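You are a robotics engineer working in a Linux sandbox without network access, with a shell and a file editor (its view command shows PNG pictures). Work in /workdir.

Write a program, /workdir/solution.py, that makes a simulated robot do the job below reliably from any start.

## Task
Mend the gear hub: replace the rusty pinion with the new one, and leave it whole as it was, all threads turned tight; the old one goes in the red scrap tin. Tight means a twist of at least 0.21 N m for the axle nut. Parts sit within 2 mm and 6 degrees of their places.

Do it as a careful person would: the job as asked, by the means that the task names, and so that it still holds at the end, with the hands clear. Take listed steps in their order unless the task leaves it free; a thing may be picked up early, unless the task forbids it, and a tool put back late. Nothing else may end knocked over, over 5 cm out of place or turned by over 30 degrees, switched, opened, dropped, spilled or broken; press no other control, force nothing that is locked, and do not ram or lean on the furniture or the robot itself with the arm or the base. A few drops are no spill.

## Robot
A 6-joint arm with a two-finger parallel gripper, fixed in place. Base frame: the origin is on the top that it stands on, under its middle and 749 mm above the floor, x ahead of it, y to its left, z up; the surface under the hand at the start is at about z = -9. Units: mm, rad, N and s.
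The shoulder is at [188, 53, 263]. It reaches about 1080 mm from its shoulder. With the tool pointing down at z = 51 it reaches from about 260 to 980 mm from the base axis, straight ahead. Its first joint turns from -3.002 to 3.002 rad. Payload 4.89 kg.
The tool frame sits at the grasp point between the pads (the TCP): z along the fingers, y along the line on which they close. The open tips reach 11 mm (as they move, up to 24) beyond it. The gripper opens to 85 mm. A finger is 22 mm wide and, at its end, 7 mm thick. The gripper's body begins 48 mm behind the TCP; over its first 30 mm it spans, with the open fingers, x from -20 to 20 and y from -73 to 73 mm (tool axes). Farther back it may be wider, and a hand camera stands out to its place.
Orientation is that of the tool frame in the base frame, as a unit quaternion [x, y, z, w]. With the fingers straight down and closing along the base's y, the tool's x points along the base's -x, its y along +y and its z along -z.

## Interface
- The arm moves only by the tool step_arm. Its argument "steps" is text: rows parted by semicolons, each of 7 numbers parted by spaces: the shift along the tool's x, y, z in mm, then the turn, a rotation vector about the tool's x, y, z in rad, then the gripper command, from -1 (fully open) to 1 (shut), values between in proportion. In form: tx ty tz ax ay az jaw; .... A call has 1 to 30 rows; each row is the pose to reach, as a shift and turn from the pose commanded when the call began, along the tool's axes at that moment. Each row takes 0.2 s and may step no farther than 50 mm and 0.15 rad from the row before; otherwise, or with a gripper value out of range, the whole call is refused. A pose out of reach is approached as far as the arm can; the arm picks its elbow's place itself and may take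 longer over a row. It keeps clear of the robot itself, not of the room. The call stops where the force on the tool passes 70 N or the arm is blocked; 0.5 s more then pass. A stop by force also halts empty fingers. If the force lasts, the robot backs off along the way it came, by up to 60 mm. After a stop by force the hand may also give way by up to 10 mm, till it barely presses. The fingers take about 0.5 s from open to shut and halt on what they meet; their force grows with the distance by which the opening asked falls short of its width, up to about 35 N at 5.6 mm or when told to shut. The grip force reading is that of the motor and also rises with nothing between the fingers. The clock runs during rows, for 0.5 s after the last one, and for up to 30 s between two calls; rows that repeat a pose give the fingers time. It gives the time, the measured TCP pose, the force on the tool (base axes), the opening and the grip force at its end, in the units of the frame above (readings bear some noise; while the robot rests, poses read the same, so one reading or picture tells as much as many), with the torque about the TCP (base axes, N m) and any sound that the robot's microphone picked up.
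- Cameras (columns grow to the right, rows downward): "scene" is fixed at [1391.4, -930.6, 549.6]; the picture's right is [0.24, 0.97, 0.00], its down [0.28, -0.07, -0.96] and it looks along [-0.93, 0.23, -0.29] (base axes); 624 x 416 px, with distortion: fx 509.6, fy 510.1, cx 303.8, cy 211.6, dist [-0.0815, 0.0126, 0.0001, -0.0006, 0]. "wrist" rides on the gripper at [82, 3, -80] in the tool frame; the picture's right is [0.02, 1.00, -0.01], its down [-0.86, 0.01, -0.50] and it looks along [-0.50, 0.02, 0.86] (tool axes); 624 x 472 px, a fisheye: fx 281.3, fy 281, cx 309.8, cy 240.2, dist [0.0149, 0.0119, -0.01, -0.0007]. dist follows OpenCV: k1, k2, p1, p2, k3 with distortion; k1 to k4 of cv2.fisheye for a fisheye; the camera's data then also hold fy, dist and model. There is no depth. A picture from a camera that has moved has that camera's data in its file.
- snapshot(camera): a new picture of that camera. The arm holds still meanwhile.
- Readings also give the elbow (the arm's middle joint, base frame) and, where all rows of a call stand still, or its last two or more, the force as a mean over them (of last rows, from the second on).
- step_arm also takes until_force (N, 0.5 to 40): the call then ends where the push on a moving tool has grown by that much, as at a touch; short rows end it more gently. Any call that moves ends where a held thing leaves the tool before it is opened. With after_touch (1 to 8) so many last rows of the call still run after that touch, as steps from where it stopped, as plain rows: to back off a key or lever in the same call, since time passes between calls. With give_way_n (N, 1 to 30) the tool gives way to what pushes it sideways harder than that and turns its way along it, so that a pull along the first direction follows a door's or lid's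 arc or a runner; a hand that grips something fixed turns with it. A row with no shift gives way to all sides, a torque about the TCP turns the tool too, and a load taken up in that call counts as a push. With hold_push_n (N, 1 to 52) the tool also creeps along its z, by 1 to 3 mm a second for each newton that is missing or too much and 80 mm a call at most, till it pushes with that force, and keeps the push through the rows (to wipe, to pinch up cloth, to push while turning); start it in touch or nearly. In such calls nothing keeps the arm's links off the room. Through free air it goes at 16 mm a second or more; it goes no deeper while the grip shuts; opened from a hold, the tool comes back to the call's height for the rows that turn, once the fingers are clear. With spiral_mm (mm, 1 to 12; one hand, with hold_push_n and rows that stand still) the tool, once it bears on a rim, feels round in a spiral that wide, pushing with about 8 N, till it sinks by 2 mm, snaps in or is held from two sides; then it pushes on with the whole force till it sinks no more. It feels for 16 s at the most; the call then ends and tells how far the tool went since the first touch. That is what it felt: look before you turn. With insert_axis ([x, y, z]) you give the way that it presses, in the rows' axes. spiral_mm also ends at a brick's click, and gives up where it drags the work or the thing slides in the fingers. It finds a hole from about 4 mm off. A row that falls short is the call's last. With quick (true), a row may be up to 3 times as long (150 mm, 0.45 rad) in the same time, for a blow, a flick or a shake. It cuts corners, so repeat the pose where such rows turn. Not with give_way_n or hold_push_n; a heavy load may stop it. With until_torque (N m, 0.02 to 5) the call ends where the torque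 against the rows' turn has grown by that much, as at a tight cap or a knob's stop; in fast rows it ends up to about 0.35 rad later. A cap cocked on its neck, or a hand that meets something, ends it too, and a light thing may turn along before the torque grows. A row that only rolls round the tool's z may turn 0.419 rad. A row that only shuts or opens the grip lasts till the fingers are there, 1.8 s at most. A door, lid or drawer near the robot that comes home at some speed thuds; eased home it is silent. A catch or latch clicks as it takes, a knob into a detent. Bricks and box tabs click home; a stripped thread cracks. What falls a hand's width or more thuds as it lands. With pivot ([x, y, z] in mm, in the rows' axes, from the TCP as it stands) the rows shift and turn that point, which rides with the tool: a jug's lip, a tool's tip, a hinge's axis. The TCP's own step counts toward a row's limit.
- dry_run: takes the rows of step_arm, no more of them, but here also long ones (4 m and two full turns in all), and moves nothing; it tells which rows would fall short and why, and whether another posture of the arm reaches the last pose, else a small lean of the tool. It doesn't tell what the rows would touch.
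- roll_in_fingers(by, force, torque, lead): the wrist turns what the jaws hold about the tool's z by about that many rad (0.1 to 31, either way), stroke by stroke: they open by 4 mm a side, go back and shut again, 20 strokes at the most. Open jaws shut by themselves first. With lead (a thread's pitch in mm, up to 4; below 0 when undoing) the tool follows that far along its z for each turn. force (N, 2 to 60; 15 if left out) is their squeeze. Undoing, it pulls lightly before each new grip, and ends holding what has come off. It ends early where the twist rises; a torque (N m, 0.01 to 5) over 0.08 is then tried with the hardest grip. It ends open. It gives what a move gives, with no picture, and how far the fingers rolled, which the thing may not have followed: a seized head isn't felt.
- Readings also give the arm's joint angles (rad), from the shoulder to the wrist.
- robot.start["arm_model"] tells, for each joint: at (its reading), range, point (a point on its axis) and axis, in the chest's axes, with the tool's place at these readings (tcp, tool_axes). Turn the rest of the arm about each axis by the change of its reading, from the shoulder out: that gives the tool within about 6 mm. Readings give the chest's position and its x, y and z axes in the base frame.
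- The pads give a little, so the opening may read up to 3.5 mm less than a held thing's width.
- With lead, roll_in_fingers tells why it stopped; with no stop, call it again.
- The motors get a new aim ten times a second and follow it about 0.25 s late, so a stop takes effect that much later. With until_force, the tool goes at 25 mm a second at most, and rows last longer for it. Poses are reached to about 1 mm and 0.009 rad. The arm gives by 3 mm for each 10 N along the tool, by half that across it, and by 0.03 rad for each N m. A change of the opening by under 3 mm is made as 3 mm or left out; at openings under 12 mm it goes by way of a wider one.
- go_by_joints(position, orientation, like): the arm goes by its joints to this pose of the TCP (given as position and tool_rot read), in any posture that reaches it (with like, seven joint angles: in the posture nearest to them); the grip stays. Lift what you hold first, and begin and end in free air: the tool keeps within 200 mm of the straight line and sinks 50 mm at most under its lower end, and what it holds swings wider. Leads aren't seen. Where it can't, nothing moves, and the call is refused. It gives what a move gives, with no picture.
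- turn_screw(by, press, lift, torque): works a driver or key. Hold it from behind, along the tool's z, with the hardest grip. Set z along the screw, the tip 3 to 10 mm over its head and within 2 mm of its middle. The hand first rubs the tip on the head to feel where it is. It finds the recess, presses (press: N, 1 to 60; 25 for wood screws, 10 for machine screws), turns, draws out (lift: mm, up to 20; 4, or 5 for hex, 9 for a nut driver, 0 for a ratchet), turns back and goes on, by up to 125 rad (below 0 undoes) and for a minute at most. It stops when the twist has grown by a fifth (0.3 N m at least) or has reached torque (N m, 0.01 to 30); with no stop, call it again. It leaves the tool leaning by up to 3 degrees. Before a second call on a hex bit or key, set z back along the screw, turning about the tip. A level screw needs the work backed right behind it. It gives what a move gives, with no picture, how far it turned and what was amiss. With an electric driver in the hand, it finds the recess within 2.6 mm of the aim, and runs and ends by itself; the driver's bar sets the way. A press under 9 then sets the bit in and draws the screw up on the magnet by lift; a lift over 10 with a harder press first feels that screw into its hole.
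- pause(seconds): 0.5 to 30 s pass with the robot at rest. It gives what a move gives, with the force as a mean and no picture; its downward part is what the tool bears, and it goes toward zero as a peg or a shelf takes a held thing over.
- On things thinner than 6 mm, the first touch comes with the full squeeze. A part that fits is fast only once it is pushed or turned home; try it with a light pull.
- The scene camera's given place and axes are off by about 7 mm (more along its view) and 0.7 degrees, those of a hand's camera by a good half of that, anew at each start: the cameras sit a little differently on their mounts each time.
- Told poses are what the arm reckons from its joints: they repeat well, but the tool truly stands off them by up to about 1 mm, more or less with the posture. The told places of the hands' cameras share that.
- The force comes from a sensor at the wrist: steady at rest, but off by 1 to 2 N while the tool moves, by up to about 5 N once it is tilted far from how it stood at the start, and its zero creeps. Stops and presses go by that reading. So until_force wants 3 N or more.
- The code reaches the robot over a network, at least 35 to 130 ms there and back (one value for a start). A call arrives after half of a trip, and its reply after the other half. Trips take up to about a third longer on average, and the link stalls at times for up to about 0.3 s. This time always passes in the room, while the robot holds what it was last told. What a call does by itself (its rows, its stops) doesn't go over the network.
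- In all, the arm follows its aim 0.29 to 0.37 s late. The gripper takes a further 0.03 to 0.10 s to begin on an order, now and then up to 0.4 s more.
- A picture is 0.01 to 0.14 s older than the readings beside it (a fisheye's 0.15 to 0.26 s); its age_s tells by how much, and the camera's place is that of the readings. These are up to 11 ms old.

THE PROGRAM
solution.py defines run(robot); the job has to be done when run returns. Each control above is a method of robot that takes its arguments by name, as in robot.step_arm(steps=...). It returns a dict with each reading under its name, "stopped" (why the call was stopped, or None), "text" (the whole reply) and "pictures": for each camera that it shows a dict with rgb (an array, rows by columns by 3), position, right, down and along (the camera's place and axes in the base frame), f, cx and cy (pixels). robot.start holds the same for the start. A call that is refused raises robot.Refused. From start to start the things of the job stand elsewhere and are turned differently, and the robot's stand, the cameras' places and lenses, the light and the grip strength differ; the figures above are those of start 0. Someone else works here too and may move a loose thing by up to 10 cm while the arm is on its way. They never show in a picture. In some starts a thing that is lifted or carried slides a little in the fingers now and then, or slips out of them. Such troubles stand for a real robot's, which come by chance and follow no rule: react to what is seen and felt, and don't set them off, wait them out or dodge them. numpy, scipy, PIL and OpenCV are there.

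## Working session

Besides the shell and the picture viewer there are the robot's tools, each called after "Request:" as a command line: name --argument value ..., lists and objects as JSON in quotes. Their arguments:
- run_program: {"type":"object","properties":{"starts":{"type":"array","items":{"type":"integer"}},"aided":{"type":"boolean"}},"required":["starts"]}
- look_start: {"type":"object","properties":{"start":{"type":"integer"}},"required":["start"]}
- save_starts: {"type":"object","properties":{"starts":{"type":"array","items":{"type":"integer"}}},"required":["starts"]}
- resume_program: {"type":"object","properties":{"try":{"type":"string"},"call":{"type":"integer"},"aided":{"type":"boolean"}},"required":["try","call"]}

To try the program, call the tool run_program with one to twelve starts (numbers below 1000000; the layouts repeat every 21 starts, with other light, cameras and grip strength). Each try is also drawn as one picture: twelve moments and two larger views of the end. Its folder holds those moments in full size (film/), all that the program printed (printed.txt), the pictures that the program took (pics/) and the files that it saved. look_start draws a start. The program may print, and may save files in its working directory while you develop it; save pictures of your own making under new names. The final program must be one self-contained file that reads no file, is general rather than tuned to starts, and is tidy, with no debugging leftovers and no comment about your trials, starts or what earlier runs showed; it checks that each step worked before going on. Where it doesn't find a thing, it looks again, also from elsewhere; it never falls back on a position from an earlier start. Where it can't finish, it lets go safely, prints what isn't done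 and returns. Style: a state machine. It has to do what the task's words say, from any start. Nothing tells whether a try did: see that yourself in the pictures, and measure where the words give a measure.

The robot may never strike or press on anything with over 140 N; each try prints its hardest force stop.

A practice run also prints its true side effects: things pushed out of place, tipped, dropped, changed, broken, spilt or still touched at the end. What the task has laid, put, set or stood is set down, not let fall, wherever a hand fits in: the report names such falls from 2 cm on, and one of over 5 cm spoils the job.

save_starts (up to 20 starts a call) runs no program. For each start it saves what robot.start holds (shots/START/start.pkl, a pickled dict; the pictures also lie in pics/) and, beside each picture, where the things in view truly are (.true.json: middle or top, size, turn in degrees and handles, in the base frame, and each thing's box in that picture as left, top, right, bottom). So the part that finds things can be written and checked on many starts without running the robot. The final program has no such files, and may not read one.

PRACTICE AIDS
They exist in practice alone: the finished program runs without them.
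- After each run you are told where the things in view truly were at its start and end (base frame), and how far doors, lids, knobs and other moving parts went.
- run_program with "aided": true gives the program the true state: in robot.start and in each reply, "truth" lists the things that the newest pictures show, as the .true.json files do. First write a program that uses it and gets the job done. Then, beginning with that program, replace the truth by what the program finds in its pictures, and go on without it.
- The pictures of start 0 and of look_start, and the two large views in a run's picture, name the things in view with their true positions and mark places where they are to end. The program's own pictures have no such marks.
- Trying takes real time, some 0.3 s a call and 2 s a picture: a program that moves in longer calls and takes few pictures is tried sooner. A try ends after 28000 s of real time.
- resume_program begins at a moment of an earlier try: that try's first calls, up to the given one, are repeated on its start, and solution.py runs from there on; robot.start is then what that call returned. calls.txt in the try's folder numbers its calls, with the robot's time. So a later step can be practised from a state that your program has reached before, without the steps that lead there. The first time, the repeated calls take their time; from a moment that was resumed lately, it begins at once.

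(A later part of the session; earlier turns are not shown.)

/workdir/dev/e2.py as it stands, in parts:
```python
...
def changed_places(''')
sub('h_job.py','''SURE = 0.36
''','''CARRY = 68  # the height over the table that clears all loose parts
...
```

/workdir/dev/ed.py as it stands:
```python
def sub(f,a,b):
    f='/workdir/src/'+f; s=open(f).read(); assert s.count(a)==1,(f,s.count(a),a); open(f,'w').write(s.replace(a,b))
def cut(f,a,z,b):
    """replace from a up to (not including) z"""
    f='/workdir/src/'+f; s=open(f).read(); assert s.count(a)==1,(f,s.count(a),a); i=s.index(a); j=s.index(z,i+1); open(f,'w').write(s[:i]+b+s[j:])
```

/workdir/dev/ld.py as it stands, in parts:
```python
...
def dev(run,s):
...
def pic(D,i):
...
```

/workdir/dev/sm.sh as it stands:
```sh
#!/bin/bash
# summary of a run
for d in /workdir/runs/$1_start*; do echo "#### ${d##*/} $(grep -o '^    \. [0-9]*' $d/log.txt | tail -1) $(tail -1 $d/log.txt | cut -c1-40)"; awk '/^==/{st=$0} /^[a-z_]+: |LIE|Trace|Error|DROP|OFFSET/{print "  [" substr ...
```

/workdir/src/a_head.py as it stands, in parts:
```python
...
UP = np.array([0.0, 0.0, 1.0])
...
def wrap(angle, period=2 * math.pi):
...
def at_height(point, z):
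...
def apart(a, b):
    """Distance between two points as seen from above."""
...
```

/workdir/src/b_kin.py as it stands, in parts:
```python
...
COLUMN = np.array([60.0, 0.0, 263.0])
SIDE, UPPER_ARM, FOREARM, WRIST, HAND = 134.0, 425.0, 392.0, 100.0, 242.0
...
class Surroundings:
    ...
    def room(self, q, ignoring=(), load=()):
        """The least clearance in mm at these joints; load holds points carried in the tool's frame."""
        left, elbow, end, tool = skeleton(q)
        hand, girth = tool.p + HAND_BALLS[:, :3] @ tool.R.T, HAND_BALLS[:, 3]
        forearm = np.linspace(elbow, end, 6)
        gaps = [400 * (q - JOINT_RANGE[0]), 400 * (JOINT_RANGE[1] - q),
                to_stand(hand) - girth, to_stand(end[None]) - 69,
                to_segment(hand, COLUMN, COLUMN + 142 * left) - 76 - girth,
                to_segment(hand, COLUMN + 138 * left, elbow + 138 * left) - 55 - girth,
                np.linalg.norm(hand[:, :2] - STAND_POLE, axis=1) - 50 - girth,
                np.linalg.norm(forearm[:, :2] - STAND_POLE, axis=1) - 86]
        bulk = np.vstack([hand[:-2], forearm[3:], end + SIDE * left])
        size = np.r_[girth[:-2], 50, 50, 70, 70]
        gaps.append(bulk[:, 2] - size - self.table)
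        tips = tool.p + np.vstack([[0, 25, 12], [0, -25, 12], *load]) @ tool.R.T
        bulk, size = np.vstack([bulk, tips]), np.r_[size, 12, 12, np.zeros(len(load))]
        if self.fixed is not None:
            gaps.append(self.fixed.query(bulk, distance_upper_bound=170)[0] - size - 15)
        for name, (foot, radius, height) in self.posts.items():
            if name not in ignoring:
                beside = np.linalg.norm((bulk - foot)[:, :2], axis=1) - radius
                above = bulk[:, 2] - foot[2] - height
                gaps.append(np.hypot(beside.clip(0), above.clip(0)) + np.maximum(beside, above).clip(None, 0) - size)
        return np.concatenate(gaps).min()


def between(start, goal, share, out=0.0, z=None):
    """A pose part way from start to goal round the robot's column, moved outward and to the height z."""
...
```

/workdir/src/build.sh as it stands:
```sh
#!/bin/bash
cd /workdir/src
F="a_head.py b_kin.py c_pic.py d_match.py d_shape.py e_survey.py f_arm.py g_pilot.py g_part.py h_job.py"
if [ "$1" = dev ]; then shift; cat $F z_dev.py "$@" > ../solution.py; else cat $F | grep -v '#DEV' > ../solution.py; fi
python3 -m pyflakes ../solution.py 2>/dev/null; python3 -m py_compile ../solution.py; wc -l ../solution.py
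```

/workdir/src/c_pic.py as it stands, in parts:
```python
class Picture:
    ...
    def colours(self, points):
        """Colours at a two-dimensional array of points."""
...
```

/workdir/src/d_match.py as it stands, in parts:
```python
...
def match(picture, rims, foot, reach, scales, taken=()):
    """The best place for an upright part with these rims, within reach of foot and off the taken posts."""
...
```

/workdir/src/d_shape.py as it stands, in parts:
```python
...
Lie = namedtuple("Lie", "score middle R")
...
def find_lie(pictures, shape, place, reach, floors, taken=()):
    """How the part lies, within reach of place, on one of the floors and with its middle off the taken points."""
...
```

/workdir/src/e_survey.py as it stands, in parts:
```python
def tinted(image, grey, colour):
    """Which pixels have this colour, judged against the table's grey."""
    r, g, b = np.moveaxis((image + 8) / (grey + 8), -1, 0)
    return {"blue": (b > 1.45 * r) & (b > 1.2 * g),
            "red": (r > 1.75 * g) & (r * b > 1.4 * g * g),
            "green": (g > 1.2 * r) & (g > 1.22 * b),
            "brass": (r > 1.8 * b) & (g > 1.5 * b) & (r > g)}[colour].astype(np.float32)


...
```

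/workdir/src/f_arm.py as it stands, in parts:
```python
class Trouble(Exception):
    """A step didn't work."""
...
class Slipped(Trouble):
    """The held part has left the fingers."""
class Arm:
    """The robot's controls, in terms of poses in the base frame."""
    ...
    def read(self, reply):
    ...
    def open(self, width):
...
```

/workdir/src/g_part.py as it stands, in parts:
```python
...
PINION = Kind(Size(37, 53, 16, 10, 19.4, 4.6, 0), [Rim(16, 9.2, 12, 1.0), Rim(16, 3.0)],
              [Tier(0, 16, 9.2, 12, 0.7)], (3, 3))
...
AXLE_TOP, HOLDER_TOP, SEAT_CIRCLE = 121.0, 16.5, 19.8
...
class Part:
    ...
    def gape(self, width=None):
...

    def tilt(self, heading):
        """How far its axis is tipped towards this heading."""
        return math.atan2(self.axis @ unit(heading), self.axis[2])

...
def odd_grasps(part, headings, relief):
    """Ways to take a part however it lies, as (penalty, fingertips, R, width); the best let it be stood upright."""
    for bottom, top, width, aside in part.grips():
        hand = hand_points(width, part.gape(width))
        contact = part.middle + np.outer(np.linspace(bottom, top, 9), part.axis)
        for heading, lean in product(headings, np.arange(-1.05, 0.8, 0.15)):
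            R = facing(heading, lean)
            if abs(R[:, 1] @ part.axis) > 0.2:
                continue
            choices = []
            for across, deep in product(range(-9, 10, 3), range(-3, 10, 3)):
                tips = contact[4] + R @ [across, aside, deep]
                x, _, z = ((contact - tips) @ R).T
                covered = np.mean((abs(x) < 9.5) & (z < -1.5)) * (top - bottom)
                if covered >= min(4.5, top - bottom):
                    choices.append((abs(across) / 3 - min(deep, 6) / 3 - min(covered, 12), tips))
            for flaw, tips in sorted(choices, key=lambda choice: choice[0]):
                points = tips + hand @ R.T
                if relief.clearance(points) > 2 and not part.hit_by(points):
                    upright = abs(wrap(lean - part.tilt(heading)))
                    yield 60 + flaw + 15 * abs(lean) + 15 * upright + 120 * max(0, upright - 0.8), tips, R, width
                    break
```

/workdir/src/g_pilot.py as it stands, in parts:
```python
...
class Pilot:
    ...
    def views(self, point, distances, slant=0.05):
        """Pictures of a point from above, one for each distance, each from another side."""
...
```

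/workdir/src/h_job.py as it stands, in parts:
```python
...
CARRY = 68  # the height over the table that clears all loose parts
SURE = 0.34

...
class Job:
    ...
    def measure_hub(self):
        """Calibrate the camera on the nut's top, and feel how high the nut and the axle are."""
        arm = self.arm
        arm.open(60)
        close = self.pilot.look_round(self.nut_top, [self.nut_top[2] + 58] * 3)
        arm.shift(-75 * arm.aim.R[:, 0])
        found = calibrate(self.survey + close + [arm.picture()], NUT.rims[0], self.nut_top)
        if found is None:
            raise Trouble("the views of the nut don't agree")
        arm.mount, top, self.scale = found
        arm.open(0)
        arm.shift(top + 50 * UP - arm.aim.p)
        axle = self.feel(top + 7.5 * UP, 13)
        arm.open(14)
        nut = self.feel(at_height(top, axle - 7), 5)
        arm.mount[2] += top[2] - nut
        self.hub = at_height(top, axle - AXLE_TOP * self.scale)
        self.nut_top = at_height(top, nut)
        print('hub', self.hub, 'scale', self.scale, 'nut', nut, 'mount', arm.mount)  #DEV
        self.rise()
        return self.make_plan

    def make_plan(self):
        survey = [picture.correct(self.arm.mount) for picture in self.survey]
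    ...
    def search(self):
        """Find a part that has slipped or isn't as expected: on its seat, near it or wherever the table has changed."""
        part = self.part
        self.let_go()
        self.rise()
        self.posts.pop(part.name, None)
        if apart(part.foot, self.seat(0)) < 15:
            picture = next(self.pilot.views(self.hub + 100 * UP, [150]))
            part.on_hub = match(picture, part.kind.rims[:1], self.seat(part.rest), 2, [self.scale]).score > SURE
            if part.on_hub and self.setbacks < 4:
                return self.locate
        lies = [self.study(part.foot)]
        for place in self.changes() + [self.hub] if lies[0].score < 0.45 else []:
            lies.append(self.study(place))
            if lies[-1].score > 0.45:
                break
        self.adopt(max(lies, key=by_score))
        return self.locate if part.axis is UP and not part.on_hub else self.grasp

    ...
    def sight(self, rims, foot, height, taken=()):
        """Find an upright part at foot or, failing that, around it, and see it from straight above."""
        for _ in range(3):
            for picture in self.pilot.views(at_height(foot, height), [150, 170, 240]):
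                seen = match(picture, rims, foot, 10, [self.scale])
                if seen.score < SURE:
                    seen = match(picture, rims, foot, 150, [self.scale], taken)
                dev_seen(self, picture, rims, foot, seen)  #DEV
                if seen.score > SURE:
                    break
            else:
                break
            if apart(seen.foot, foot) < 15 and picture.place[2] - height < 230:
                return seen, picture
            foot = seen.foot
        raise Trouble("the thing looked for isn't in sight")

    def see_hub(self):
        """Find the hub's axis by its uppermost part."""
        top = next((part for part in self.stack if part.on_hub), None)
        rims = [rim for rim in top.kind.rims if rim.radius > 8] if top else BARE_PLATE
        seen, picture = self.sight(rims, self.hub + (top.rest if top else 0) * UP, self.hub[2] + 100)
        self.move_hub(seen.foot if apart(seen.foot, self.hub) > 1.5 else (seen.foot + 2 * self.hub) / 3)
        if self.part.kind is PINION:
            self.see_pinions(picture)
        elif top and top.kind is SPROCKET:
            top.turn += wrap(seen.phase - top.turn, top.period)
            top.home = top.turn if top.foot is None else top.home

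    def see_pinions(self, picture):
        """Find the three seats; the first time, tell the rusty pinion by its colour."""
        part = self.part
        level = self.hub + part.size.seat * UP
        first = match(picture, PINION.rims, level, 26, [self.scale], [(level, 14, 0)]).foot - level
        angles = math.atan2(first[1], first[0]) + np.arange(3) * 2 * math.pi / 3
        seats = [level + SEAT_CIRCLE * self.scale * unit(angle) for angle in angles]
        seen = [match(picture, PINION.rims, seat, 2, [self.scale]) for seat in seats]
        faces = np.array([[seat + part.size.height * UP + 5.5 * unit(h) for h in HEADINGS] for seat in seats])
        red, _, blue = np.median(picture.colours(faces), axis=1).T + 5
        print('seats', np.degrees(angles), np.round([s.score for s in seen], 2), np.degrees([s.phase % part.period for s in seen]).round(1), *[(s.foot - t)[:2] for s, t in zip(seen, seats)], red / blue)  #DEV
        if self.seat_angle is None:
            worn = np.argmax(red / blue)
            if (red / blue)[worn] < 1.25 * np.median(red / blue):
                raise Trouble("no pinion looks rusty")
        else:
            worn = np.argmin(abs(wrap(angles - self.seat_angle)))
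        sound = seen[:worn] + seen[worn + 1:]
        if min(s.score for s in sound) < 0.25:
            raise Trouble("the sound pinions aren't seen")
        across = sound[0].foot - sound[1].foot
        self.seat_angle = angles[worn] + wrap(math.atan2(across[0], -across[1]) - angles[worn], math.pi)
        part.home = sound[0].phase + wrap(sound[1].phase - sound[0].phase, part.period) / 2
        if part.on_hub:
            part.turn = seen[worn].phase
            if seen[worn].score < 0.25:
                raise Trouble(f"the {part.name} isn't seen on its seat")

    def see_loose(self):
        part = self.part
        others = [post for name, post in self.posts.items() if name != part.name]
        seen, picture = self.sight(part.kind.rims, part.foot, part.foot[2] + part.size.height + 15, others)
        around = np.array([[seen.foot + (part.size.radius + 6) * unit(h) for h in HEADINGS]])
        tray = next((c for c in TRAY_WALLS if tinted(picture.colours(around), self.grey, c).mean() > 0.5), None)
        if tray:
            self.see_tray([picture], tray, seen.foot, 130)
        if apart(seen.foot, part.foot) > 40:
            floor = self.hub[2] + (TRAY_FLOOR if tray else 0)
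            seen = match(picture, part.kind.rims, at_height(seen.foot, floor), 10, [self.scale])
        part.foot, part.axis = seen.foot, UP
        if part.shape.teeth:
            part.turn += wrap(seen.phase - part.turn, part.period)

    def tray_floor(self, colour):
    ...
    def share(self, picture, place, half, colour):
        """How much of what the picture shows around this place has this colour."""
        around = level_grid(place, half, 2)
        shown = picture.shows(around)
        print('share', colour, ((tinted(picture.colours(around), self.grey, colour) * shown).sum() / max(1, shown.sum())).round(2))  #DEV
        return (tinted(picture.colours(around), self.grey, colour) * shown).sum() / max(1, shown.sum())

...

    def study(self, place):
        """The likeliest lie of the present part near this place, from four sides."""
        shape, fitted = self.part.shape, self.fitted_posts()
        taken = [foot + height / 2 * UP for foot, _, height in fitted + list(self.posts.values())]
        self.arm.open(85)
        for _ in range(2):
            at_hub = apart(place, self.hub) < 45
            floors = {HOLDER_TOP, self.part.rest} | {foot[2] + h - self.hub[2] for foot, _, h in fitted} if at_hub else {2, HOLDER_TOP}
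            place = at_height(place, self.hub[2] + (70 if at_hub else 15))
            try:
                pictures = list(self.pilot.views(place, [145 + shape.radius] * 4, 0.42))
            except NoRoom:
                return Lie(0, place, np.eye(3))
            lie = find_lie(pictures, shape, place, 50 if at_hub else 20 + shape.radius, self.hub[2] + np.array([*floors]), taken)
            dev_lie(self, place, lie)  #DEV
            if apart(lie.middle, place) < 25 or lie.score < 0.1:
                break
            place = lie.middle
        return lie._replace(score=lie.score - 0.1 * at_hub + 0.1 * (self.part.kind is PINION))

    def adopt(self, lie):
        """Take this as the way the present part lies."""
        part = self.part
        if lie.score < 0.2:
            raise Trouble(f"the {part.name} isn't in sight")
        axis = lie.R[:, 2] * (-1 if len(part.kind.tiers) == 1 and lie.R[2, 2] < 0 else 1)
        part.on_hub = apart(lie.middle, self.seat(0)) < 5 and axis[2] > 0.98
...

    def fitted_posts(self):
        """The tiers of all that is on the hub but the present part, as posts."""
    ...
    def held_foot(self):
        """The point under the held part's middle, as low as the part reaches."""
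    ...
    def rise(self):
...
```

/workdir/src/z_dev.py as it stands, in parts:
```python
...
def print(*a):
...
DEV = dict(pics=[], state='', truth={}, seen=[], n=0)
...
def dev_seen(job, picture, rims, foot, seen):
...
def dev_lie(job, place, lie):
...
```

```bash
cd /workdir/dev && cat > e3.py <<'E'
exec(open('ed.py').read())
sub('b_kin.py','''        bulk = np.vstack([hand[:-2], forearm[3:], end + SIDE * left])
        size = np.r_[girth[:-2], 50, 50, 70, 70]
''','''        bulk = np.vstack([hand[:-2], np.linspace(COLUMN, elbow, 6)[2:] + 138 * left, forearm, end + SIDE * left])
        size = np.r_[girth[:-2], [50] * 9, 70, 70]
''')
sub('e_survey.py','''            "brass":''','''            "rust": (r > 1.55 * b) & (r > 1.35 * g),
            "brass":''')
sub('h_job.py','''            self.rise()
            self.see_hub()
            seated = abs(wrap(part.turn - part.home, part.period)) < math.radians(4)
''','''            self.rise()
            seated = self.on_seat() and abs(wrap(part.turn - part.home, part.period)) < math.radians(4 + self.setbacks / 2)
''')
sub('h_job.py','''            picture = next(self.pilot.views(self.hub + 100 * UP, [150]))
            part.on_hub = match(picture, part.kind.rims[:1], self.seat(part.rest), 2, [self.scale]).score > SURE
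            if part.on_hub and self.setbacks < 4:
                return self.locate
        lies = [self.study(part.foot)]
''','''            part.on_hub = self.on_seat()
            if part.on_hub and (self.setbacks < 4 or part.kind is PINION):
                return self.locate
        lies = [self.study(part.foot, 0.1 * (self.setbacks > 3))]
''')
cut('h_job.py','''                seen = match(picture, rims, foot, 10, [self.scale])
                if seen''','''            else:
                break
''','''                seen = match(picture, rims, foot, 10, [self.scale])
                unmoved = apart(seen.foot, foot) < 2.5 and seen.score > 0.75 * SURE
                if seen.score < SURE and not unmoved:
                    seen = match(picture, rims, foot, 150, [self.scale], taken)
                dev_seen(self, picture, rims, foot, seen)  #DEV
                if seen.score > SURE or unmoved:
                    break
''')
sub('h_job.py','SURE = 0.34','SURE = 0.36')
cut('h_job.py','''        if self.seat_angle is None:
            worn''','''    def see_loose''','''        if self.seat_angle is None:
            worn = np.argmax(red / blue)
            if (red / blue)[worn] < 1.25 * np.median(red / blue):
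                raise Trouble("no pinion looks rusty")
            part.turn = seen[worn].phase
        else:
            worn = np.argmin(abs(wrap(angles - self.seat_angle)))
        faint, plain = sorted(seen[:worn] + seen[worn + 1:], key=by_score)
        if faint.score < 0.15 or plain.score < 0.3:
            raise Trouble("the sound pinions aren't seen")
        across = plain.foot - faint.foot
        self.seat_angle = angles[worn] + wrap(math.atan2(across[0], -across[1]) - angles[worn], math.pi)
        part.home = plain.phase

    def on_seat(self):
        """Whether the present part is seen where it belongs."""
        part = self.part
        seat = self.seat(part.rest)
        for picture in self.pilot.views(self.hub + 100 * UP, [150] * 4):
            seen = match(picture, part.kind.rims[:1], seat, 1.5, [self.scale])
            print('on seat', round(seen.score, 2), np.degrees(wrap(seen.phase - part.home, part.period)).round(1))  #DEV
            if seen.score > 0.28 or self.goal == "tin" and self.share(picture, seat + part.size.height * UP, 6, "rust") > 0.5:
                part.note_phase(seen.phase)
                return True
        return False

''')
sub('h_job.py','''        if part.shape.teeth:
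            part.turn += wrap(seen.phase - part.turn, part.period)
''','''        part.note_phase(seen.phase)
''')
sub('h_job.py','''            top.turn += wrap(seen.phase - top.turn, top.period)
''','''            top.note_phase(seen.phase)
''')
sub('g_part.py','''    def tilt(self''','''    def note_phase(self, phase):
        """Correct its turn by the direction in which a tooth was seen."""
        if self.shape.teeth:
            self.turn += wrap(phase - self.turn, self.period)

    def tilt(self''')
cut('h_job.py','''    def study(self, place)''','''    def adopt''','''    def study(self, place, doubt=0.0):
        """The likeliest lie of the present part near this place, from four sides."""
        part, fitted = self.part, self.fitted_posts()
        taken = [foot + height / 2 * UP for foot, _, height in fitted + list(self.posts.values())]
        lie = Lie(0, place, np.eye(3))
        self.arm.open(85)
        for _ in range(2):
            at_hub = apart(place, self.hub) < 45
            floors = {part.rest} | {foot[2] + height - self.hub[2] for foot, _, height in fitted} if at_hub else {2}
            place = at_height(place, self.hub[2] + (70 if at_hub else 15))
            self.posts["unknown"] = (place, 60, 65 if at_hub else 45)
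            try:
                pictures = list(self.pilot.views(place, [150 + part.size.radius + 30 * at_hub] * 4, 0.42))
            except NoRoom:
                break
            finally:
                del self.posts["unknown"]
            lie = find_lie(pictures, part.shape, place, 50 if at_hub else 20 + part.size.radius,
                           self.hub[2] + np.r_[HOLDER_TOP, [*floors]], taken)
            bonus = 0.1 * (part.kind is PINION) - 0.1 * at_hub - doubt
            if self.goal == "tin":
                bonus += 0.6 * np.mean([self.share(picture, lie.middle, 4, "rust") for picture in pictures]) - 0.25
            dev_lie(self, place, lie)  #DEV
            lie = lie._replace(score=lie.score + bonus)
            if apart(lie.middle, place) < 25 or lie.score < 0.1:
                break
            place = lie.middle
        return lie

''')
sub('g_part.py','''                    yield 60 + flaw''','''                    yield 120 + flaw''')
sub('h_job.py','''        print('share', colour, ((tinted(picture.colours(around), self.grey, colour) * shown).sum() / max(1, shown.sum())).round(2))  #DEV
''','')
E
python3 e3.py
cat > ../src/y_drop.py <<'E'

import random
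_follow = Arm.follow
def _dropping(self, poses, **options):
    job = DEV.get('job'); st = DEV['state']
    if job and job.hold and not options and self.least_width and st.split()[0] in ('park', 'fit', 'scrap'):
        rnd = DEV.setdefault('rnd', random.Random(int(abs(job.hub[0] * 1000)) + SEED))
        todo = DEV.setdefault('todo', rnd.sample(STEPS, COUNT))
        step = 12 - len(job.plan)
        if step in todo and apart(poses[-1].p, self.aim.p) > 60:
            todo.remove(step)
            fine = [between(a, b, t) for a, b in zip([self.aim] + poses, poses) for t in (0.25, 0.5, 0.75, 1)]
            near = [k for k, p in enumerate(fine) if apart(p.p, job.hub) < NEAR] or range(len(fine))
            d = rnd.uniform(0, NEAR)
            k = min(near, key=lambda k: abs(apart(fine[k].p, job.hub) - d))
            _follow(self, fine[k % 4:k + 1:4])
            print('DROP', job.part.name, (job.held_foot() - job.hub).round())
            self.least_width, self.opening = None, job.part.gape(job.hold.odd_width)
            _follow(self, [self.aim])
            raise Slipped('dropped')
    return _follow(self, poses, **options)
Arm.follow = _dropping
SEED, STEPS, COUNT, NEAR = 0, list(range(12)), 3, 110
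E
cd ../src && ./build.sh dev y_drop.py
```

```text
1820 ../solution.py
```

Request:
run_program --starts '[21,26,29,33,35,31,37,38]' --aided true

```text
start 21: the program ran to its end; ended at 1347 s after 709 calls; force stops 0; side effects: hub driver was dropped, not set down; hub ring was dropped, not set down; picture: runs/022_start21/film.png
truly, at the start (base frame, mm): hub holder middle [128.0, -559.0, 53.0], turned 106.0 degrees; new pinion middle [40.0, -396.0, 3.0], turned -83.0 degrees; hub shell middle [128.0, -559.0, 49.0], turned 106.0 degrees; sprocket middle [128.0, -559.0, 90.0], turned 106.0 degrees; axle nut middle [128.0, -559.0, 103.0], turned -88.0 degrees; hub scrap top [292.0, -665.0, -5.0], turned 111.0 degrees
truly, at the end (base frame, mm): hub holder middle [128.0, -559.0, 53.0], turned 106.0 degrees; hub shell middle [128.0, -558.0, 49.0], turned 106.0 degrees; sprocket middle [128.0, -558.0, 90.0], turned 105.0 degrees; axle nut middle [128.0, -559.0, 102.0], turned -12.0 degrees; rusty pinion middle [291.0, -666.0, 3.0], turned 123.0 degrees; hub scrap top [292.0, -665.0, -5.0], turned 111.0 degrees; green spares dish middle [45.0, -388.0, -4.0], turned 113.0 degrees; red scrap tin middle [292.0, -665.0, 6.0], turned 111.0 degrees; leaflet middle [229.0, -906.0, 116.0], turned 135.0 degrees; orange half middle [-155.0, -905.0, 172.0], turned -173.0 degrees
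left [] clock 1346.8

start 26: the program ran to its end; ended at 1264 s after 684 calls; force stops 0; side effects: none; picture: runs/022_start26/film.png
truly, at the start (base frame, mm): hub holder middle [468.0, -188.0, 52.0], turned -159.0 degrees; new pinion middle [288.0, -173.0, 4.0], turned 10.0 degrees; hub shell middle [468.0, -188.0, 48.0], turned -159.0 degrees; sprocket middle [468.0, -188.0, 87.0], turned -159.0 degrees; axle nut middle [468.0, -188.0, 99.0], turned 123.0 degrees; hub scrap top [631.0, -121.0, -4.0], turned -157.0 degrees; orange half middle [581.0, -648.0, 175.0], turned -115.0 degrees; leaflet middle [701.0, -365.0, 118.0], turned -169.0 degrees; orange dish middle [588.0, -685.0, 160.0], turned -80.0 degrees; green spares dish middle [280.0, -178.0, -2.0], turned -166.0 degrees; orange half middle [594.0, -723.0, 175.0], turned -45.0 degrees; red scrap tin middle [631.0, -121.0, 7.0], turned -157.0 degrees; citrus press middle [290.0, -767.0, 274.0], turned 100.0 degrees
truly, at the end (base frame, mm): hub holder middle [468.0, -188.0, 52.0], turned -159.0 degrees; hub shell middle [467.0, -189.0, 48.0], turned -166.0 degrees; sprocket middle [467.0, -188.0, 87.0], turned -159.0 degrees; axle nut middle [468.0, -188.0, 99.0], turned 130.0 degrees; rusty pinion middle [631.0, -121.0, 4.0], turned -14.0 degrees; hub scrap top [630.0, -121.0, -4.0], turned -157.0 degrees; red scrap tin middle [630.0, -121.0, 7.0], turned -157.0 degrees; green spares dish middle [280.0, -178.0, -2.0], turned -166.0 degrees; leaflet middle [701.0, -365.0, 118.0], turned -169.0 degrees
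truly, parts that move: reamer turns from 0 (shut) to 360 (open) degrees: 0 at the start, 0 to 0 on the way, 0 at the end
left [] clock 1264.2

start 29: the program ran to its end; ended at 1106 s after 634 calls; force stops 0; side effects: none; picture: runs/022_start29/film.png
truly, at the start (base frame, mm): hub holder middle [484.0, -507.0, 53.0], turned -8.0 degrees; new pinion middle [736.0, -457.0, 5.0], turned -109.0 degrees; hub shell middle [484.0, -507.0, 49.0], turned -8.0 degrees; sprocket carrier middle [484.0, -507.0, 80.0], turned -8.0 degrees; sprocket middle [484.0, -507.0, 88.0], turned -8.0 degrees; axle nut middle [484.0, -507.0, 99.0], turned -8.0 degrees
truly, at the end (base frame, mm): hub holder middle [484.0, -507.0, 53.0], turned -8.0 degrees; hub shell middle [484.0, -508.0, 49.0], turned -9.0 degrees; sprocket carrier middle [484.0, -508.0, 80.0], turned 70.0 degrees; sprocket middle [483.0, -508.0, 88.0], turned -9.0 degrees; axle nut middle [484.0, -507.0, 99.0], turned -42.0 degrees; rusty pinion middle [293.0, -396.0, 5.0], turned -57.0 degrees; hub scrap top [292.0, -395.0, -3.0], turned -2.0 degrees; red scrap tin middle [292.0, -395.0, 8.0], turned -2.0 degrees; green spares dish middle [716.0, -456.0, -1.0], turned 29.0 degrees; leaflet middle [321.0, -184.0, 120.0], turned 4.0 degrees
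left [] clock 1105.9

start 33: the program ran to its end; ended at 372 s after 223 calls; force stops 0; side effects: none; picture: runs/022_start33/film.png
truly, at the start (base frame, mm): hub holder middle [434.0, 30.0, 62.0], turned -135.0 degrees; new pinion middle [219.0, -216.0, 12.0], turned 14.0 degrees; hub shell middle [434.0, 30.0, 58.0], turned -135.0 degrees; sprocket middle [434.0, 30.0, 99.0], turned -135.0 degrees; axle nut middle [434.0, 30.0, 113.0], turned 26.0 degrees; hub scrap top [537.0, -185.0, 4.0], turned -81.0 degrees; red scrap tin middle [537.0, -185.0, 14.0], turned -81.0 degrees; leaflet middle [729.0, -310.0, 128.0], turned -169.0 degrees; green spares dish middle [228.0, -188.0, 6.0], turned 178.0 degrees
truly, at the end (base frame, mm): hub holder middle [434.0, 30.0, 62.0], turned -135.0 degrees; pinion middle [428.0, 10.0, 47.0], turned -135.0 degrees; pinion middle [453.0, 35.0, 47.0], turned -135.0 degrees; new pinion middle [219.0, -216.0, 12.0], turned 14.0 degrees; gear ring middle [566.0, -85.0, 19.0], turned -137.0 degrees; hub shell middle [674.0, 59.0, 27.0], turned -135.0 degrees; sprocket carrier middle [373.0, -105.0, 13.0], turned -165.0 degrees; sprocket middle [553.0, 135.0, 6.0], turned -105.0 degrees; axle nut middle [583.0, -1.0, 6.0], turned -143.0 degrees; rusty pinion middle [419.0, 45.0, 47.0], turned -135.0 degrees; hub scrap top [537.0, -185.0, 4.0], turned -81.0 degrees; red scrap tin middle [537.0, -185.0, 14.0], turned -81.0 degrees; leaflet middle [729.0, -310.0, 128.0], turned -169.0 degrees; green spares dish middle [228.0, -188.0, 6.0], turned 178.0 degrees
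left [('gear ring', 'table'), ('rusty pinion', 'tin')] clock 372.0

start 35: the program ran to its end; ended at 1130 s after 640 calls; force stops 0; side effects: none; picture: runs/022_start35/film.png
truly, at the start (base frame, mm): hub holder middle [305.0, 492.0, 58.0], turned 46.0 degrees; new pinion middle [427.0, 634.0, 9.0], turned 130.0 degrees; hub shell middle [305.0, 492.0, 54.0], turned 46.0 degrees; sprocket middle [305.0, 492.0, 94.0], turned 46.0 degrees; axle nut middle [305.0, 492.0, 105.0], turned 46.0 degrees; hub scrap top [125.0, 369.0, 1.0], turned 23.0 degrees; leaflet middle [-140.0, 420.0, 127.0], turned 55.0 degrees; red scrap tin middle [125.0, 369.0, 12.0], turned 23.0 degrees
truly, at the end (base frame, mm): hub holder middle [305.0, 492.0, 58.0], turned 46.0 degrees; hub shell middle [306.0, 492.0, 54.0], turned 45.0 degrees; sprocket middle [305.0, 492.0, 94.0], turned 46.0 degrees; axle nut middle [305.0, 492.0, 105.0], turned -31.0 degrees; rusty pinion middle [124.0, 369.0, 9.0], turned 60.0 degrees; hub scrap top [125.0, 369.0, 1.0], turned 23.0 degrees; green spares dish middle [431.0, 656.0, 3.0], turned 43.0 degrees; red scrap tin middle [125.0, 369.0, 12.0], turned 23.0 degrees
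left [] clock 1130.4

start 31: the program ran to its end; ended at 1540 s after 812 calls; force stops 0; side effects: none; picture: runs/022_start31/film.png
truly, at the start (base frame, mm): hub holder middle [431.0, -279.0, 52.0], turned 161.0 degrees; new pinion middle [225.0, -264.0, 4.0], turned 91.0 degrees; hub shell middle [431.0, -279.0, 48.0], turned 161.0 degrees; sprocket middle [431.0, -279.0, 88.0], turned 161.0 degrees; axle nut middle [431.0, -279.0, 99.0], turned 161.0 degrees; hub scrap top [470.0, -100.0, -5.0], turned -161.0 degrees; red scrap tin middle [470.0, -100.0, 6.0], turned -161.0 degrees; leaflet middle [796.0, -402.0, 124.0], turned -168.0 degrees
truly, at the end (base frame, mm): hub holder middle [431.0, -279.0, 52.0], turned 161.0 degrees; hub shell middle [431.0, -279.0, 48.0], turned 163.0 degrees; sprocket middle [431.0, -279.0, 88.0], turned 161.0 degrees; axle nut middle [431.0, -279.0, 99.0], turned -127.0 degrees; rusty pinion middle [470.0, -99.0, 3.0], turned -167.0 degrees; hub scrap top [470.0, -100.0, -5.0], turned -161.0 degrees; red scrap tin middle [470.0, -100.0, 6.0], turned -161.0 degrees; green spares dish middle [236.0, -249.0, -2.0], turned 162.0 degrees; leaflet middle [796.0, -402.0, 124.0], turned -168.0 degrees; orange half middle [539.0, -702.0, 174.0], turned -121.0 degrees
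truly, parts that move: timer start button slides from 0 (shut) to 3 (open) mm: -0 at the start, -0 to -0 on the way, -0 at the end; ten second button slides from 0 (shut) to 3 (open) mm: -0 at the start, -0 to -0 on the way, -0 at the end
left [] clock 1540.3

start 37: the program ran to its end; ended at 1906 s after 924 calls; force stops 0; side effects: hub rusty was dropped, not set down; picture: runs/022_start37/film.png
truly, at the start (base frame, mm): hub holder middle [255.0, -504.0, 57.0], turned 138.0 degrees; new pinion middle [38.0, -416.0, 8.0], turned 40.0 degrees; hub shell middle [255.0, -504.0, 53.0], turned 138.0 degrees; sprocket middle [255.0, -504.0, 92.0], turned 138.0 degrees; axle nut middle [255.0, -504.0, 104.0], turned 138.0 degrees; hub scrap top [325.0, -654.0, 0.0], turned 124.0 degrees; red scrap tin middle [325.0, -654.0, 11.0], turned 124.0 degrees; green spares dish middle [65.0, -419.0, 2.0], turned 107.0 degrees
truly, at the end (base frame, mm): hub holder middle [255.0, -504.0, 57.0], turned 138.0 degrees; pinion middle [236.0, -500.0, 42.0], turned 138.0 degrees; pinion middle [261.0, -522.0, 42.0], turned 138.0 degrees; new pinion middle [332.0, -662.0, 8.0], turned 63.0 degrees; gear ring middle [450.0, -399.0, 15.0], turned 137.0 degrees; hub shell middle [479.0, -580.0, 23.0], turned 135.0 degrees; sprocket carrier middle [405.0, -489.0, 10.0], turned 167.0 degrees; sprocket middle [241.0, -323.0, 2.0], turned 157.0 degrees; axle nut middle [346.0, -369.0, 3.0], turned 8.0 degrees; rusty pinion middle [347.0, -589.0, 6.0], turned -105.0 degrees; hub scrap top [331.0, -664.0, 0.0], turned 119.0 degrees; red scrap tin middle [331.0, -664.0, 11.0], turned 119.0 degrees; green spares dish middle [53.0, -422.0, 2.0], turned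 103.0 degrees; leaflet middle [204.0, -861.0, 119.0], turned 125.0 degrees
left [('new pinion', 'hub'), ('gear ring', 'hub')] clock 1906.0

start 38: the program ran to its end; ended at 1190 s after 663 calls; force stops 0; side effects: hub sprocket was dropped, not set down; hub driver was dropped, not set down; hub nut was dropped, not set down; picture: runs/022_start38/film.png
truly, at the start (base frame, mm): hub holder middle [220.0, 402.0, 53.0], turned -118.0 degrees; new pinion middle [254.0, 169.0, 4.0], turned 54.0 degrees; hub shell middle [220.0, 402.0, 49.0], turned -118.0 degrees; sprocket middle [220.0, 402.0, 89.0], turned -118.0 degrees; axle nut middle [220.0, 402.0, 101.0], turned -118.0 degrees; hub scrap top [319.0, 599.0, -4.0], turned -110.0 degrees; green spares dish middle [250.0, 195.0, -2.0], turned -94.0 degrees
truly, at the end (base frame, mm): hub holder middle [220.0, 402.0, 53.0], turned -118.0 degrees; hub shell middle [221.0, 403.0, 49.0], turned -118.0 degrees; sprocket middle [220.0, 403.0, 89.0], turned -118.0 degrees; axle nut middle [220.0, 402.0, 101.0], turned 98.0 degrees; rusty pinion middle [318.0, 598.0, 4.0], turned -120.0 degrees; hub scrap top [319.0, 599.0, -4.0], turned -110.0 degrees; green spares dish middle [250.0, 194.0, -2.0], turned -94.0 degrees; red scrap tin middle [319.0, 599.0, 6.0], turned -110.0 degrees
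left [] clock 1189.6
```

```bash
cd /workdir/dev && ./sm.sh 022 26; python3 mv.py 22
```

```text
#### 022_start21     . 1347 The hub is mended: new pinion in, nut ti
   [park carrier] DROP carrier [ 74.  32. 139.]
   [park carrier] park: dropped
   [search carrier]   LIE 0.38 [74. 32. 18.] tilt 15 pic 20 true [74. 32. 18.] 16
   [search carrier]   LIE 0.43 [74. 31. 17.] tilt 13 pic 32 true [74. 32. 18.] 16
   [search carrier]   LIE 0.16 [-4. -6. 69.] tilt 159 pic 36 true [74. 32. 18.] 16
   [check_upright carrier]   LIE 0.62 [194.  90.  14.] tilt 0 pic 41 true [194.  90.  14.] 0
   [park gear ring] DROP gear ring [  7.  41. 140.]
   [park gear ring] park: dropped
   [search gear ring]   LIE 0.26 [-0.  0. 34.] tilt 1 pic 48 true [ 45. 103.  21.] 178
   [search gear ring]   LIE 0.18 [-0. -0. 35.] tilt 3 pic 52 true [ 45. 103.  21.] 178
   [search gear ring]   LIE 0.84 [ 44. 102.  21.] tilt 176 pic 64 true [ 45. 103.  21.] 178
   [search gear ring]   LIE 0.68 [ 45. 102.  20.] tilt 178 pic 68 true [ 45. 103.  21.] 178
   [check_upright gear ring]   LIE 0.01 [136. 355.  15.] tilt 145 pic 73 true [135. 352.  25.] 139
   [check_upright gear ring] check_upright: the gear ring isn't in sight
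   [search gear ring]   LIE 0.01 [138. 355.  16.] tilt 142 pic 77 true [135. 352.  25.] 139
   [search gear ring]   LIE 0.53 [135. 352.  24.] tilt 137 pic 89 true [135. 352.  25.] 139
   [grasp gear ring] grasp: the fingers closed to 0 mm, not to 68 mm
   [search gear ring]   LIE -0.17 [ 89. 379.  62.] tilt 91 pic 93
   [search gear ring]   LIE 0.46 [ 30. 375.  18.] tilt 176 pic 105
   [park gear ring] down -3.08
   [check_upright gear ring]   LIE 0.73 [ 97. 286.  18.] tilt 0 pic 110 true [ 97. 286.  20.] 0
   [fit gear ring] DROP gear ring [ 28.  41. 139.]
   [fit gear ring] fit: dropped
   [search gear ring]   LIE 0.54 [28. 38. 54.] tilt 36 pic 124 true [29. 39. 54.] 35
   [check_upright gear ring]   LIE 0.74 [ 88. 269.  18.] tilt 0 pic 129 true [ 89. 269.  20.] 0
#### 022_start26     . 1264 The hub is mended: new pinion in, nut ti
   [park nut] DROP nut [ -2.  15. 135.]
   [park nut] park: dropped
      3   [grasp nut] grasp: the fingers closed to 9 mm, not to 30 mm
   [search nut]   LIE -0.01 [ 30. -41.  61.] tilt 77 pic 22 true [-139.  103.   16.] 90
   [search nut]   LIE 0.40 [-139.  103.   15.] tilt 90 pic 34 true [-139.  103.   16.] 90
   [search nut]   LIE -0.02 [32. 17. 35.] tilt 109 pic 38 true [-139.  103.   16.] 90
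   [park nut] down 10.97
   [check_upright nut]   LIE 0.94 [-76. 138.   8.] tilt 180 pic 43 true [-75. 138.   8.] 0
   [park shell] DROP shell [-11. 107. 136.]
   [park shell] park: dropped
   [search shell]   LIE 1.08 [-11. 105.  28.] tilt 0 pic 52 true [-10. 105.  28.] 0
   [park shell] down 2.71
   [check_upright shell]   LIE 1.05 [-60. 256.  27.] tilt 0 pic 58 true [-60. 256.  28.] 0
   [lift rusty pinion] lift: the part left the fingers
   [fit nut] DROP nut [-25.  62. 126.]
   [fit nut] fit: dropped
   [search nut]   LIE 0.10 [-59.  43.   5.] tilt 90 pic 89 true [-36. 215.  16.] 90
   [search nut]   LIE 0.18 [-62.  45.  15.] tilt 100 pic 93 true [-36. 215.  16.] 90
   [search nut]   LIE 0.45 [-37. 215.  16.] tilt 90 pic 105 true [-36. 215.  16.] 90
   [search nut]   LIE 0.06 [-203.   48.   30.] tilt 115 pic 109 true [-36. 215.  16.] 90
   [search nut]   LIE 0.08 [170. 112.  35.] tilt 120 pic 113 true [-36. 215.  16.] 90
   [search nut]   LIE -0.02 [-36.  -3.  34.] tilt 115 pic 117 true [-36. 215.  16.] 90
   [park nut] down 10.81
   [check_upright nut]   LIE 0.95 [-16. 211.   8.] tilt 179 pic 122 true [-15. 211.   8.] 180
   [lift nut] lift: the part left the fingers
   [search nut]   LIE 0.95 [-16. 202.   8.] tilt 1 pic 128 true [-15. 202.   8.] 180
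#### 022_start29     . 1106 The hub is mended: new pinion in, nut ti
   [park carrier] DROP carrier [  0.   5. 133.]
   [park carrier] park: dropped
   [locate carrier]   seen 0.32 moved [ 0.23 -1.17] phase 0.0 pic 21 []
   [grasp carrier] grasp: the fingers closed to 9 mm, not to 20 mm
   [locate carrier]   seen 0.32 moved [ 0.38 -0.75] phase -0.9 pic 23 []
   [grasp carrier] grasp: the fingers closed to 9 mm, not to 20 mm
   [locate carrier]   seen 0.29 moved [ 0.38 -0.4 ] phase -1.0 pic 24 []
   [grasp carrier] grasp: the fingers closed to 9 mm, not to 20 mm
   [search carrier]   LIE 0.09 [ 3.  7. 65.] tilt 156 pic 26 true [-117.  207.   13.] 0
   [search carrier]   LIE 0.49 [-117.  207.   13.] tilt 1 pic 38 true [-117.  207.   13.] 0
   [check_upright carrier]   LIE 0.65 [-75. 120.  13.] tilt 2 pic 44 true [-75. 120.  13.] 0
   [park gear ring] DROP gear ring [-57.   0. 134.]
   [park gear ring] park: dropped
   [search gear ring]   LIE 0.64 [-100.   18.   26.] tilt 16 pic 51 true [-101.   19.   27.] 17
   [search gear ring]   LIE 0.65 [-100.   19.   26.] tilt 16 pic 55 true [-101.   19.   27.] 17
   [check_upright gear ring]   LIE 0.61 [-225.  -29.   16.] tilt 0 pic 60 true [-225.  -29.   19.] 0
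   [scrap rusty pinion] DROP rusty pinion [-98.  37. 119.]
   [scrap rusty pinion] scrap: dropped
   [search rusty pinion]   LIE 0.30 [-98.  38.   8.] tilt 179 pic 66 true [-97.  38.   8.] 0
#### 022_start31     . 1540 The hub is mended: new pinion in, nut ti
   [park nut] DROP nut [  8. -24. 136.]
   [park nut] park: dropped
   [search nut]   LIE -0.04 [  1. -53.  52.] tilt 84 pic 16 true [   1. -143.   16.] 90
   [search nut]   LIE 0.34 [   1. -143.   15.] tilt 90 pic 28 true [   1. -143.   16.] 90
   [search nut]   LIE -0.04 [39.  6. 34.] tilt 83 pic 32 true [   1. -143.   16.] 90
   [lift nut] lift: the part left the fingers
   [search nut]   LIE 0.37 [   5. -149.   16.] tilt 90 pic 36 true [   5. -149.   16.] 90
   [search nut]   LIE 0.31 [   5. -149.   15.] tilt 90 pic 48 true [   5. -149.   16.] 90
   [search nut]   LIE -0.03 [38.  9. 33.] tilt 82 pic 52 true [   5. -149.   16.] 90
   [check_upright nut]   LIE 0.92 [   8. -165.    8.] tilt 180 pic 57 true [   8. -165.    8.] 180
   [check_seat new pinion] check_seat: the new pinion doesn't sit right
      2   [fit gear ring] spiral
   [fit gear ring] fit: the gear ring doesn't go on
   [park gear ring] down 8.66
   [check_upright gear ring]   LIE 0.72 [-60. 285.  18.] tilt 0 pic 85 true [-60. 285.  20.] 0
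   [lift sprocket] lift: the part left the fingers
   [search sprocket]   LIE 0.90 [ -90. -135.    6.] tilt 1 pic 100 true [ -90. -135.    7.] 0
   [fit sprocket] DROP sprocket [-41. -74. 136.]
   [fit sprocket] fit: dropped
   [search sprocket]   LIE 0.56 [-43. -79.  15.] tilt 16 pic 106 true [-44. -79.  16.] 14
   [park sprocket] down 9.26
   [check_upright sprocket]   LIE 0.92 [ -90. -136.    6.] tilt 0 pic 111 true [ -90. -136.    7.] 0
   [fit nut] DROP nut [  4. -22. 136.]
   [fit nut] fit: dropped
   [search nut]   LIE -0.01 [ 21. -69.  35.] tilt 96 pic 120 true [ -51. -152.   16.] 90
   [search nut]   LIE 0.29 [ -51. -152.   16.] tilt 90 pic 132 true [ -51. -152.   16.] 90
#### 022_start33     . 372 Not done: gear ring to the table; rusty 
   [park gear ring] DROP gear ring [ 74. -24. 139.]
   [park gear ring] park: dropped
   [search gear ring]   LIE -0.10 [56. 23. 37.] tilt 96 pic 24 true [ 149. -100.   19.] 180
   [search gear ring]   LIE 0.53 [ 148. -100.   20.] tilt 177 pic 36 true [ 149. -100.   19.] 180
     14   [park gear ring] park: no free place on the table
#### 022_start35     . 1130 The hub is mended: new pinion in, nut ti
   [park nut] DROP nut [-21.  17. 136.]
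   [park nut] park: dropped
   [search nut]   LIE 0.02 [-23.  59.  33.] tilt 80 pic 16 true [-161.  -10.   16.] 90
   [search nut]   LIE 0.43 [-161.  -10.   15.] tilt 90 pic 28 true [-161.  -10.   16.] 90
   [search nut]   LIE 0.02 [-34.  36.  55.] tilt 89 pic 32 true [-161.  -10.   16.] 90
   [park nut] down 3.43
   [check_upright nut]   LIE 1.00 [-151.    1.    7.] tilt 179 pic 37 true [-150.    2.    8.] 180
   [park sprocket] DROP sprocket [-94.  40. 134.]
   [park sprocket] park: dropped
   [search sprocket]   LIE 0.85 [-92.  38.   6.] tilt 1 pic 42 true [-92.  38.   7.] 0
   [fit gear ring] DROP gear ring [  6.  -5. 136.]
   [fit gear ring] fit: dropped
   [search gear ring]   LIE 0.44 [ 9. -9. 95.] tilt 74 pic 69 true [10. -9. 96.] 73
   [search gear ring]   LIE 0.07 [  -5. -191.   29.] tilt 177 pic 81 true [10. -9. 96.] 73
   [search gear ring]   LIE 0.01 [86. 92. 38.] tilt 129 pic 85 true [10. -9. 96.] 73
   [search gear ring]   LIE 0.00 [149. -59.   3.] tilt 149 pic 89 true [10. -9. 96.] 73
   [search gear ring]   LIE 0.06 [-193. -109.   52.] tilt 111 pic 93 true [10. -9. 96.] 73
   [search gear ring]   LIE 0.46 [ 9. -9. 95.] tilt 74 pic 97 true [10. -9. 96.] 73
   [check_upright gear ring]   LIE 0.75 [ 135. -150.   17.] tilt 0 pic 102 true [ 136. -150.   20.] 0
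#### 022_start37     . 1906 Not done: new pinion to the hub; gear ri
   [park nut] DROP nut [ 24.  64. 133.]
   [park nut] park: dropped
   [search nut]   LIE 0.06 [ 2. 83. 17.] tilt 104 pic 16 true [ 87. 138.   6.] 0
   [search nut]   LIE 0.94 [ 86. 138.   6.] tilt 180 pic 28 true [ 87. 138.   6.] 0
   [park sprocket] park: the part left the fingers
   [search sprocket]   LIE -0.11 [-36.  86.  31.] tilt 97 pic 35 true [-100.  120.    5.] 0
   [search sprocket]   LIE 0.88 [-101.  120.    5.] tilt 0 pic 47 true [-100.  120.    5.] 0
   [scrap rusty pinion] DROP rusty pinion [ 45. -76. 133.]
   [scrap rusty pinion] scrap: dropped
   [search rusty pinion]   LIE -0.07 [ 17. -77.  14.] tilt 69 pic 61 true [ 91. -85.   9.] 90
   [search rusty pinion]   LIE 0.66 [-221.   87.   13.] tilt 170 pic 73 true [ 91. -85.   9.] 90
   [grasp rusty pinion] grasp: the fingers met something on their way to the rusty pinion
   [search rusty pinion]   LIE 0.67 [-193.   72.   14.] tilt 10 pic 77 true [ 91. -85.   9.] 90
   [search rusty pinion]   LIE 0.65 [-194.   73.   11.] tilt 1 pic 81
   [locate new pinion]   seen 0.19 moved [-40.65 -48.74] phase 13.5 pic 90 []
   [locate new pinion]   seen 0.21 moved [127.73  76.41] phase 7.8 pic 91 []
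   [locate new pinion]   seen 0.22 moved [ 95.9  -72.84] phase 22.0 pic 92 []
   [locate new pinion] locate: the thing looked for isn't in sight
   [locate new pinion]   seen 0.19 moved [-40.91 -48.28] phase 10.7 pic 94 []
   [locate new pinion]   seen 0.19 moved [-41.74 -49.37] phase 9.2 pic 95 []
   [locate new pinion]   seen 0.22 moved [-39.42 -50.79] phase 22.6 pic 96 []
   [locate new pinion] locate: the thing looked for isn't in sight
   [search new pinion]   LIE -0.15 [-163.   96.   30.] tilt 87 pic 97 true [  77. -159.   11.] 0
   [search new pinion]   LIE -0.08 [-234.   58.   15.] tilt 83 pic 109 true [  77. -159.   11.] 0
   [search new pinion]   LIE -0.21 [ 115. -207.   18.] tilt 98 pic 113 true [  77. -159.   11.] 0
   [search new pinion]   LIE -0.13 [  44. -115.   29.] tilt 69 pic 117 true [  77. -159.   11.] 0
#### 022_start38     . 1190 The hub is mended: new pinion in, nut ti
   [grasp new pinion] grasp: the fingers closed to 0 mm, not to 20 mm
   [fit carrier] DROP carrier [-44. -25. 136.]
   [fit carrier] fit: dropped
   [search carrier]   LIE 0.01 [-36.   3.  47.] tilt 108 pic 45 true [-87. -62.  16.] 167
   [search carrier]   LIE 0.76 [-87. -62.  15.] tilt 170 pic 57 true [-87. -62.  16.] 167
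   [check_upright carrier]   LIE 0.44 [-154.  -82.   22.] tilt 91 pic 62 true [-154.  -82.   22.] 90
   [check_upright carrier]   LIE 0.63 [-161.  -90.   14.] tilt 2 pic 67 true [-160.  -90.   14.] 0
   [fit sprocket] DROP sprocket [-51.  86. 124.]
   [fit sprocket] fit: dropped
   [search sprocket]   LIE 0.68 [-54.  88.  15.] tilt 15 pic 76 true [-54.  89.  15.] 15
   [park sprocket] down 8.82
   [check_upright sprocket]   LIE 0.99 [-90. 133.   6.] tilt 0 pic 81 true [-90. 134.   6.] 0
   [fit nut] DROP nut [ 67.  -1. 136.]
   [fit nut] fit: dropped
   [search nut]   LIE 0.97 [83. -9.  7.] tilt 179 pic 90
   [fit nut] spiral
22 37 green spares dish [65.0, -419.0, 2.0] [53.0, -422.0, 2.0] 34 locate sprocket -> 35 search sprocket
22 37 red scrap tin [325.0, -654.0, 11.0] [331.0, -664.0, 11.0] 60 locate rusty pinion -> 61 search rusty pinion
22 38 new pinion [254.0, 169.0, 4.0] [254.0, 208.0, 4.0] 31 locate new pinion -> 32 locate new pinion
```

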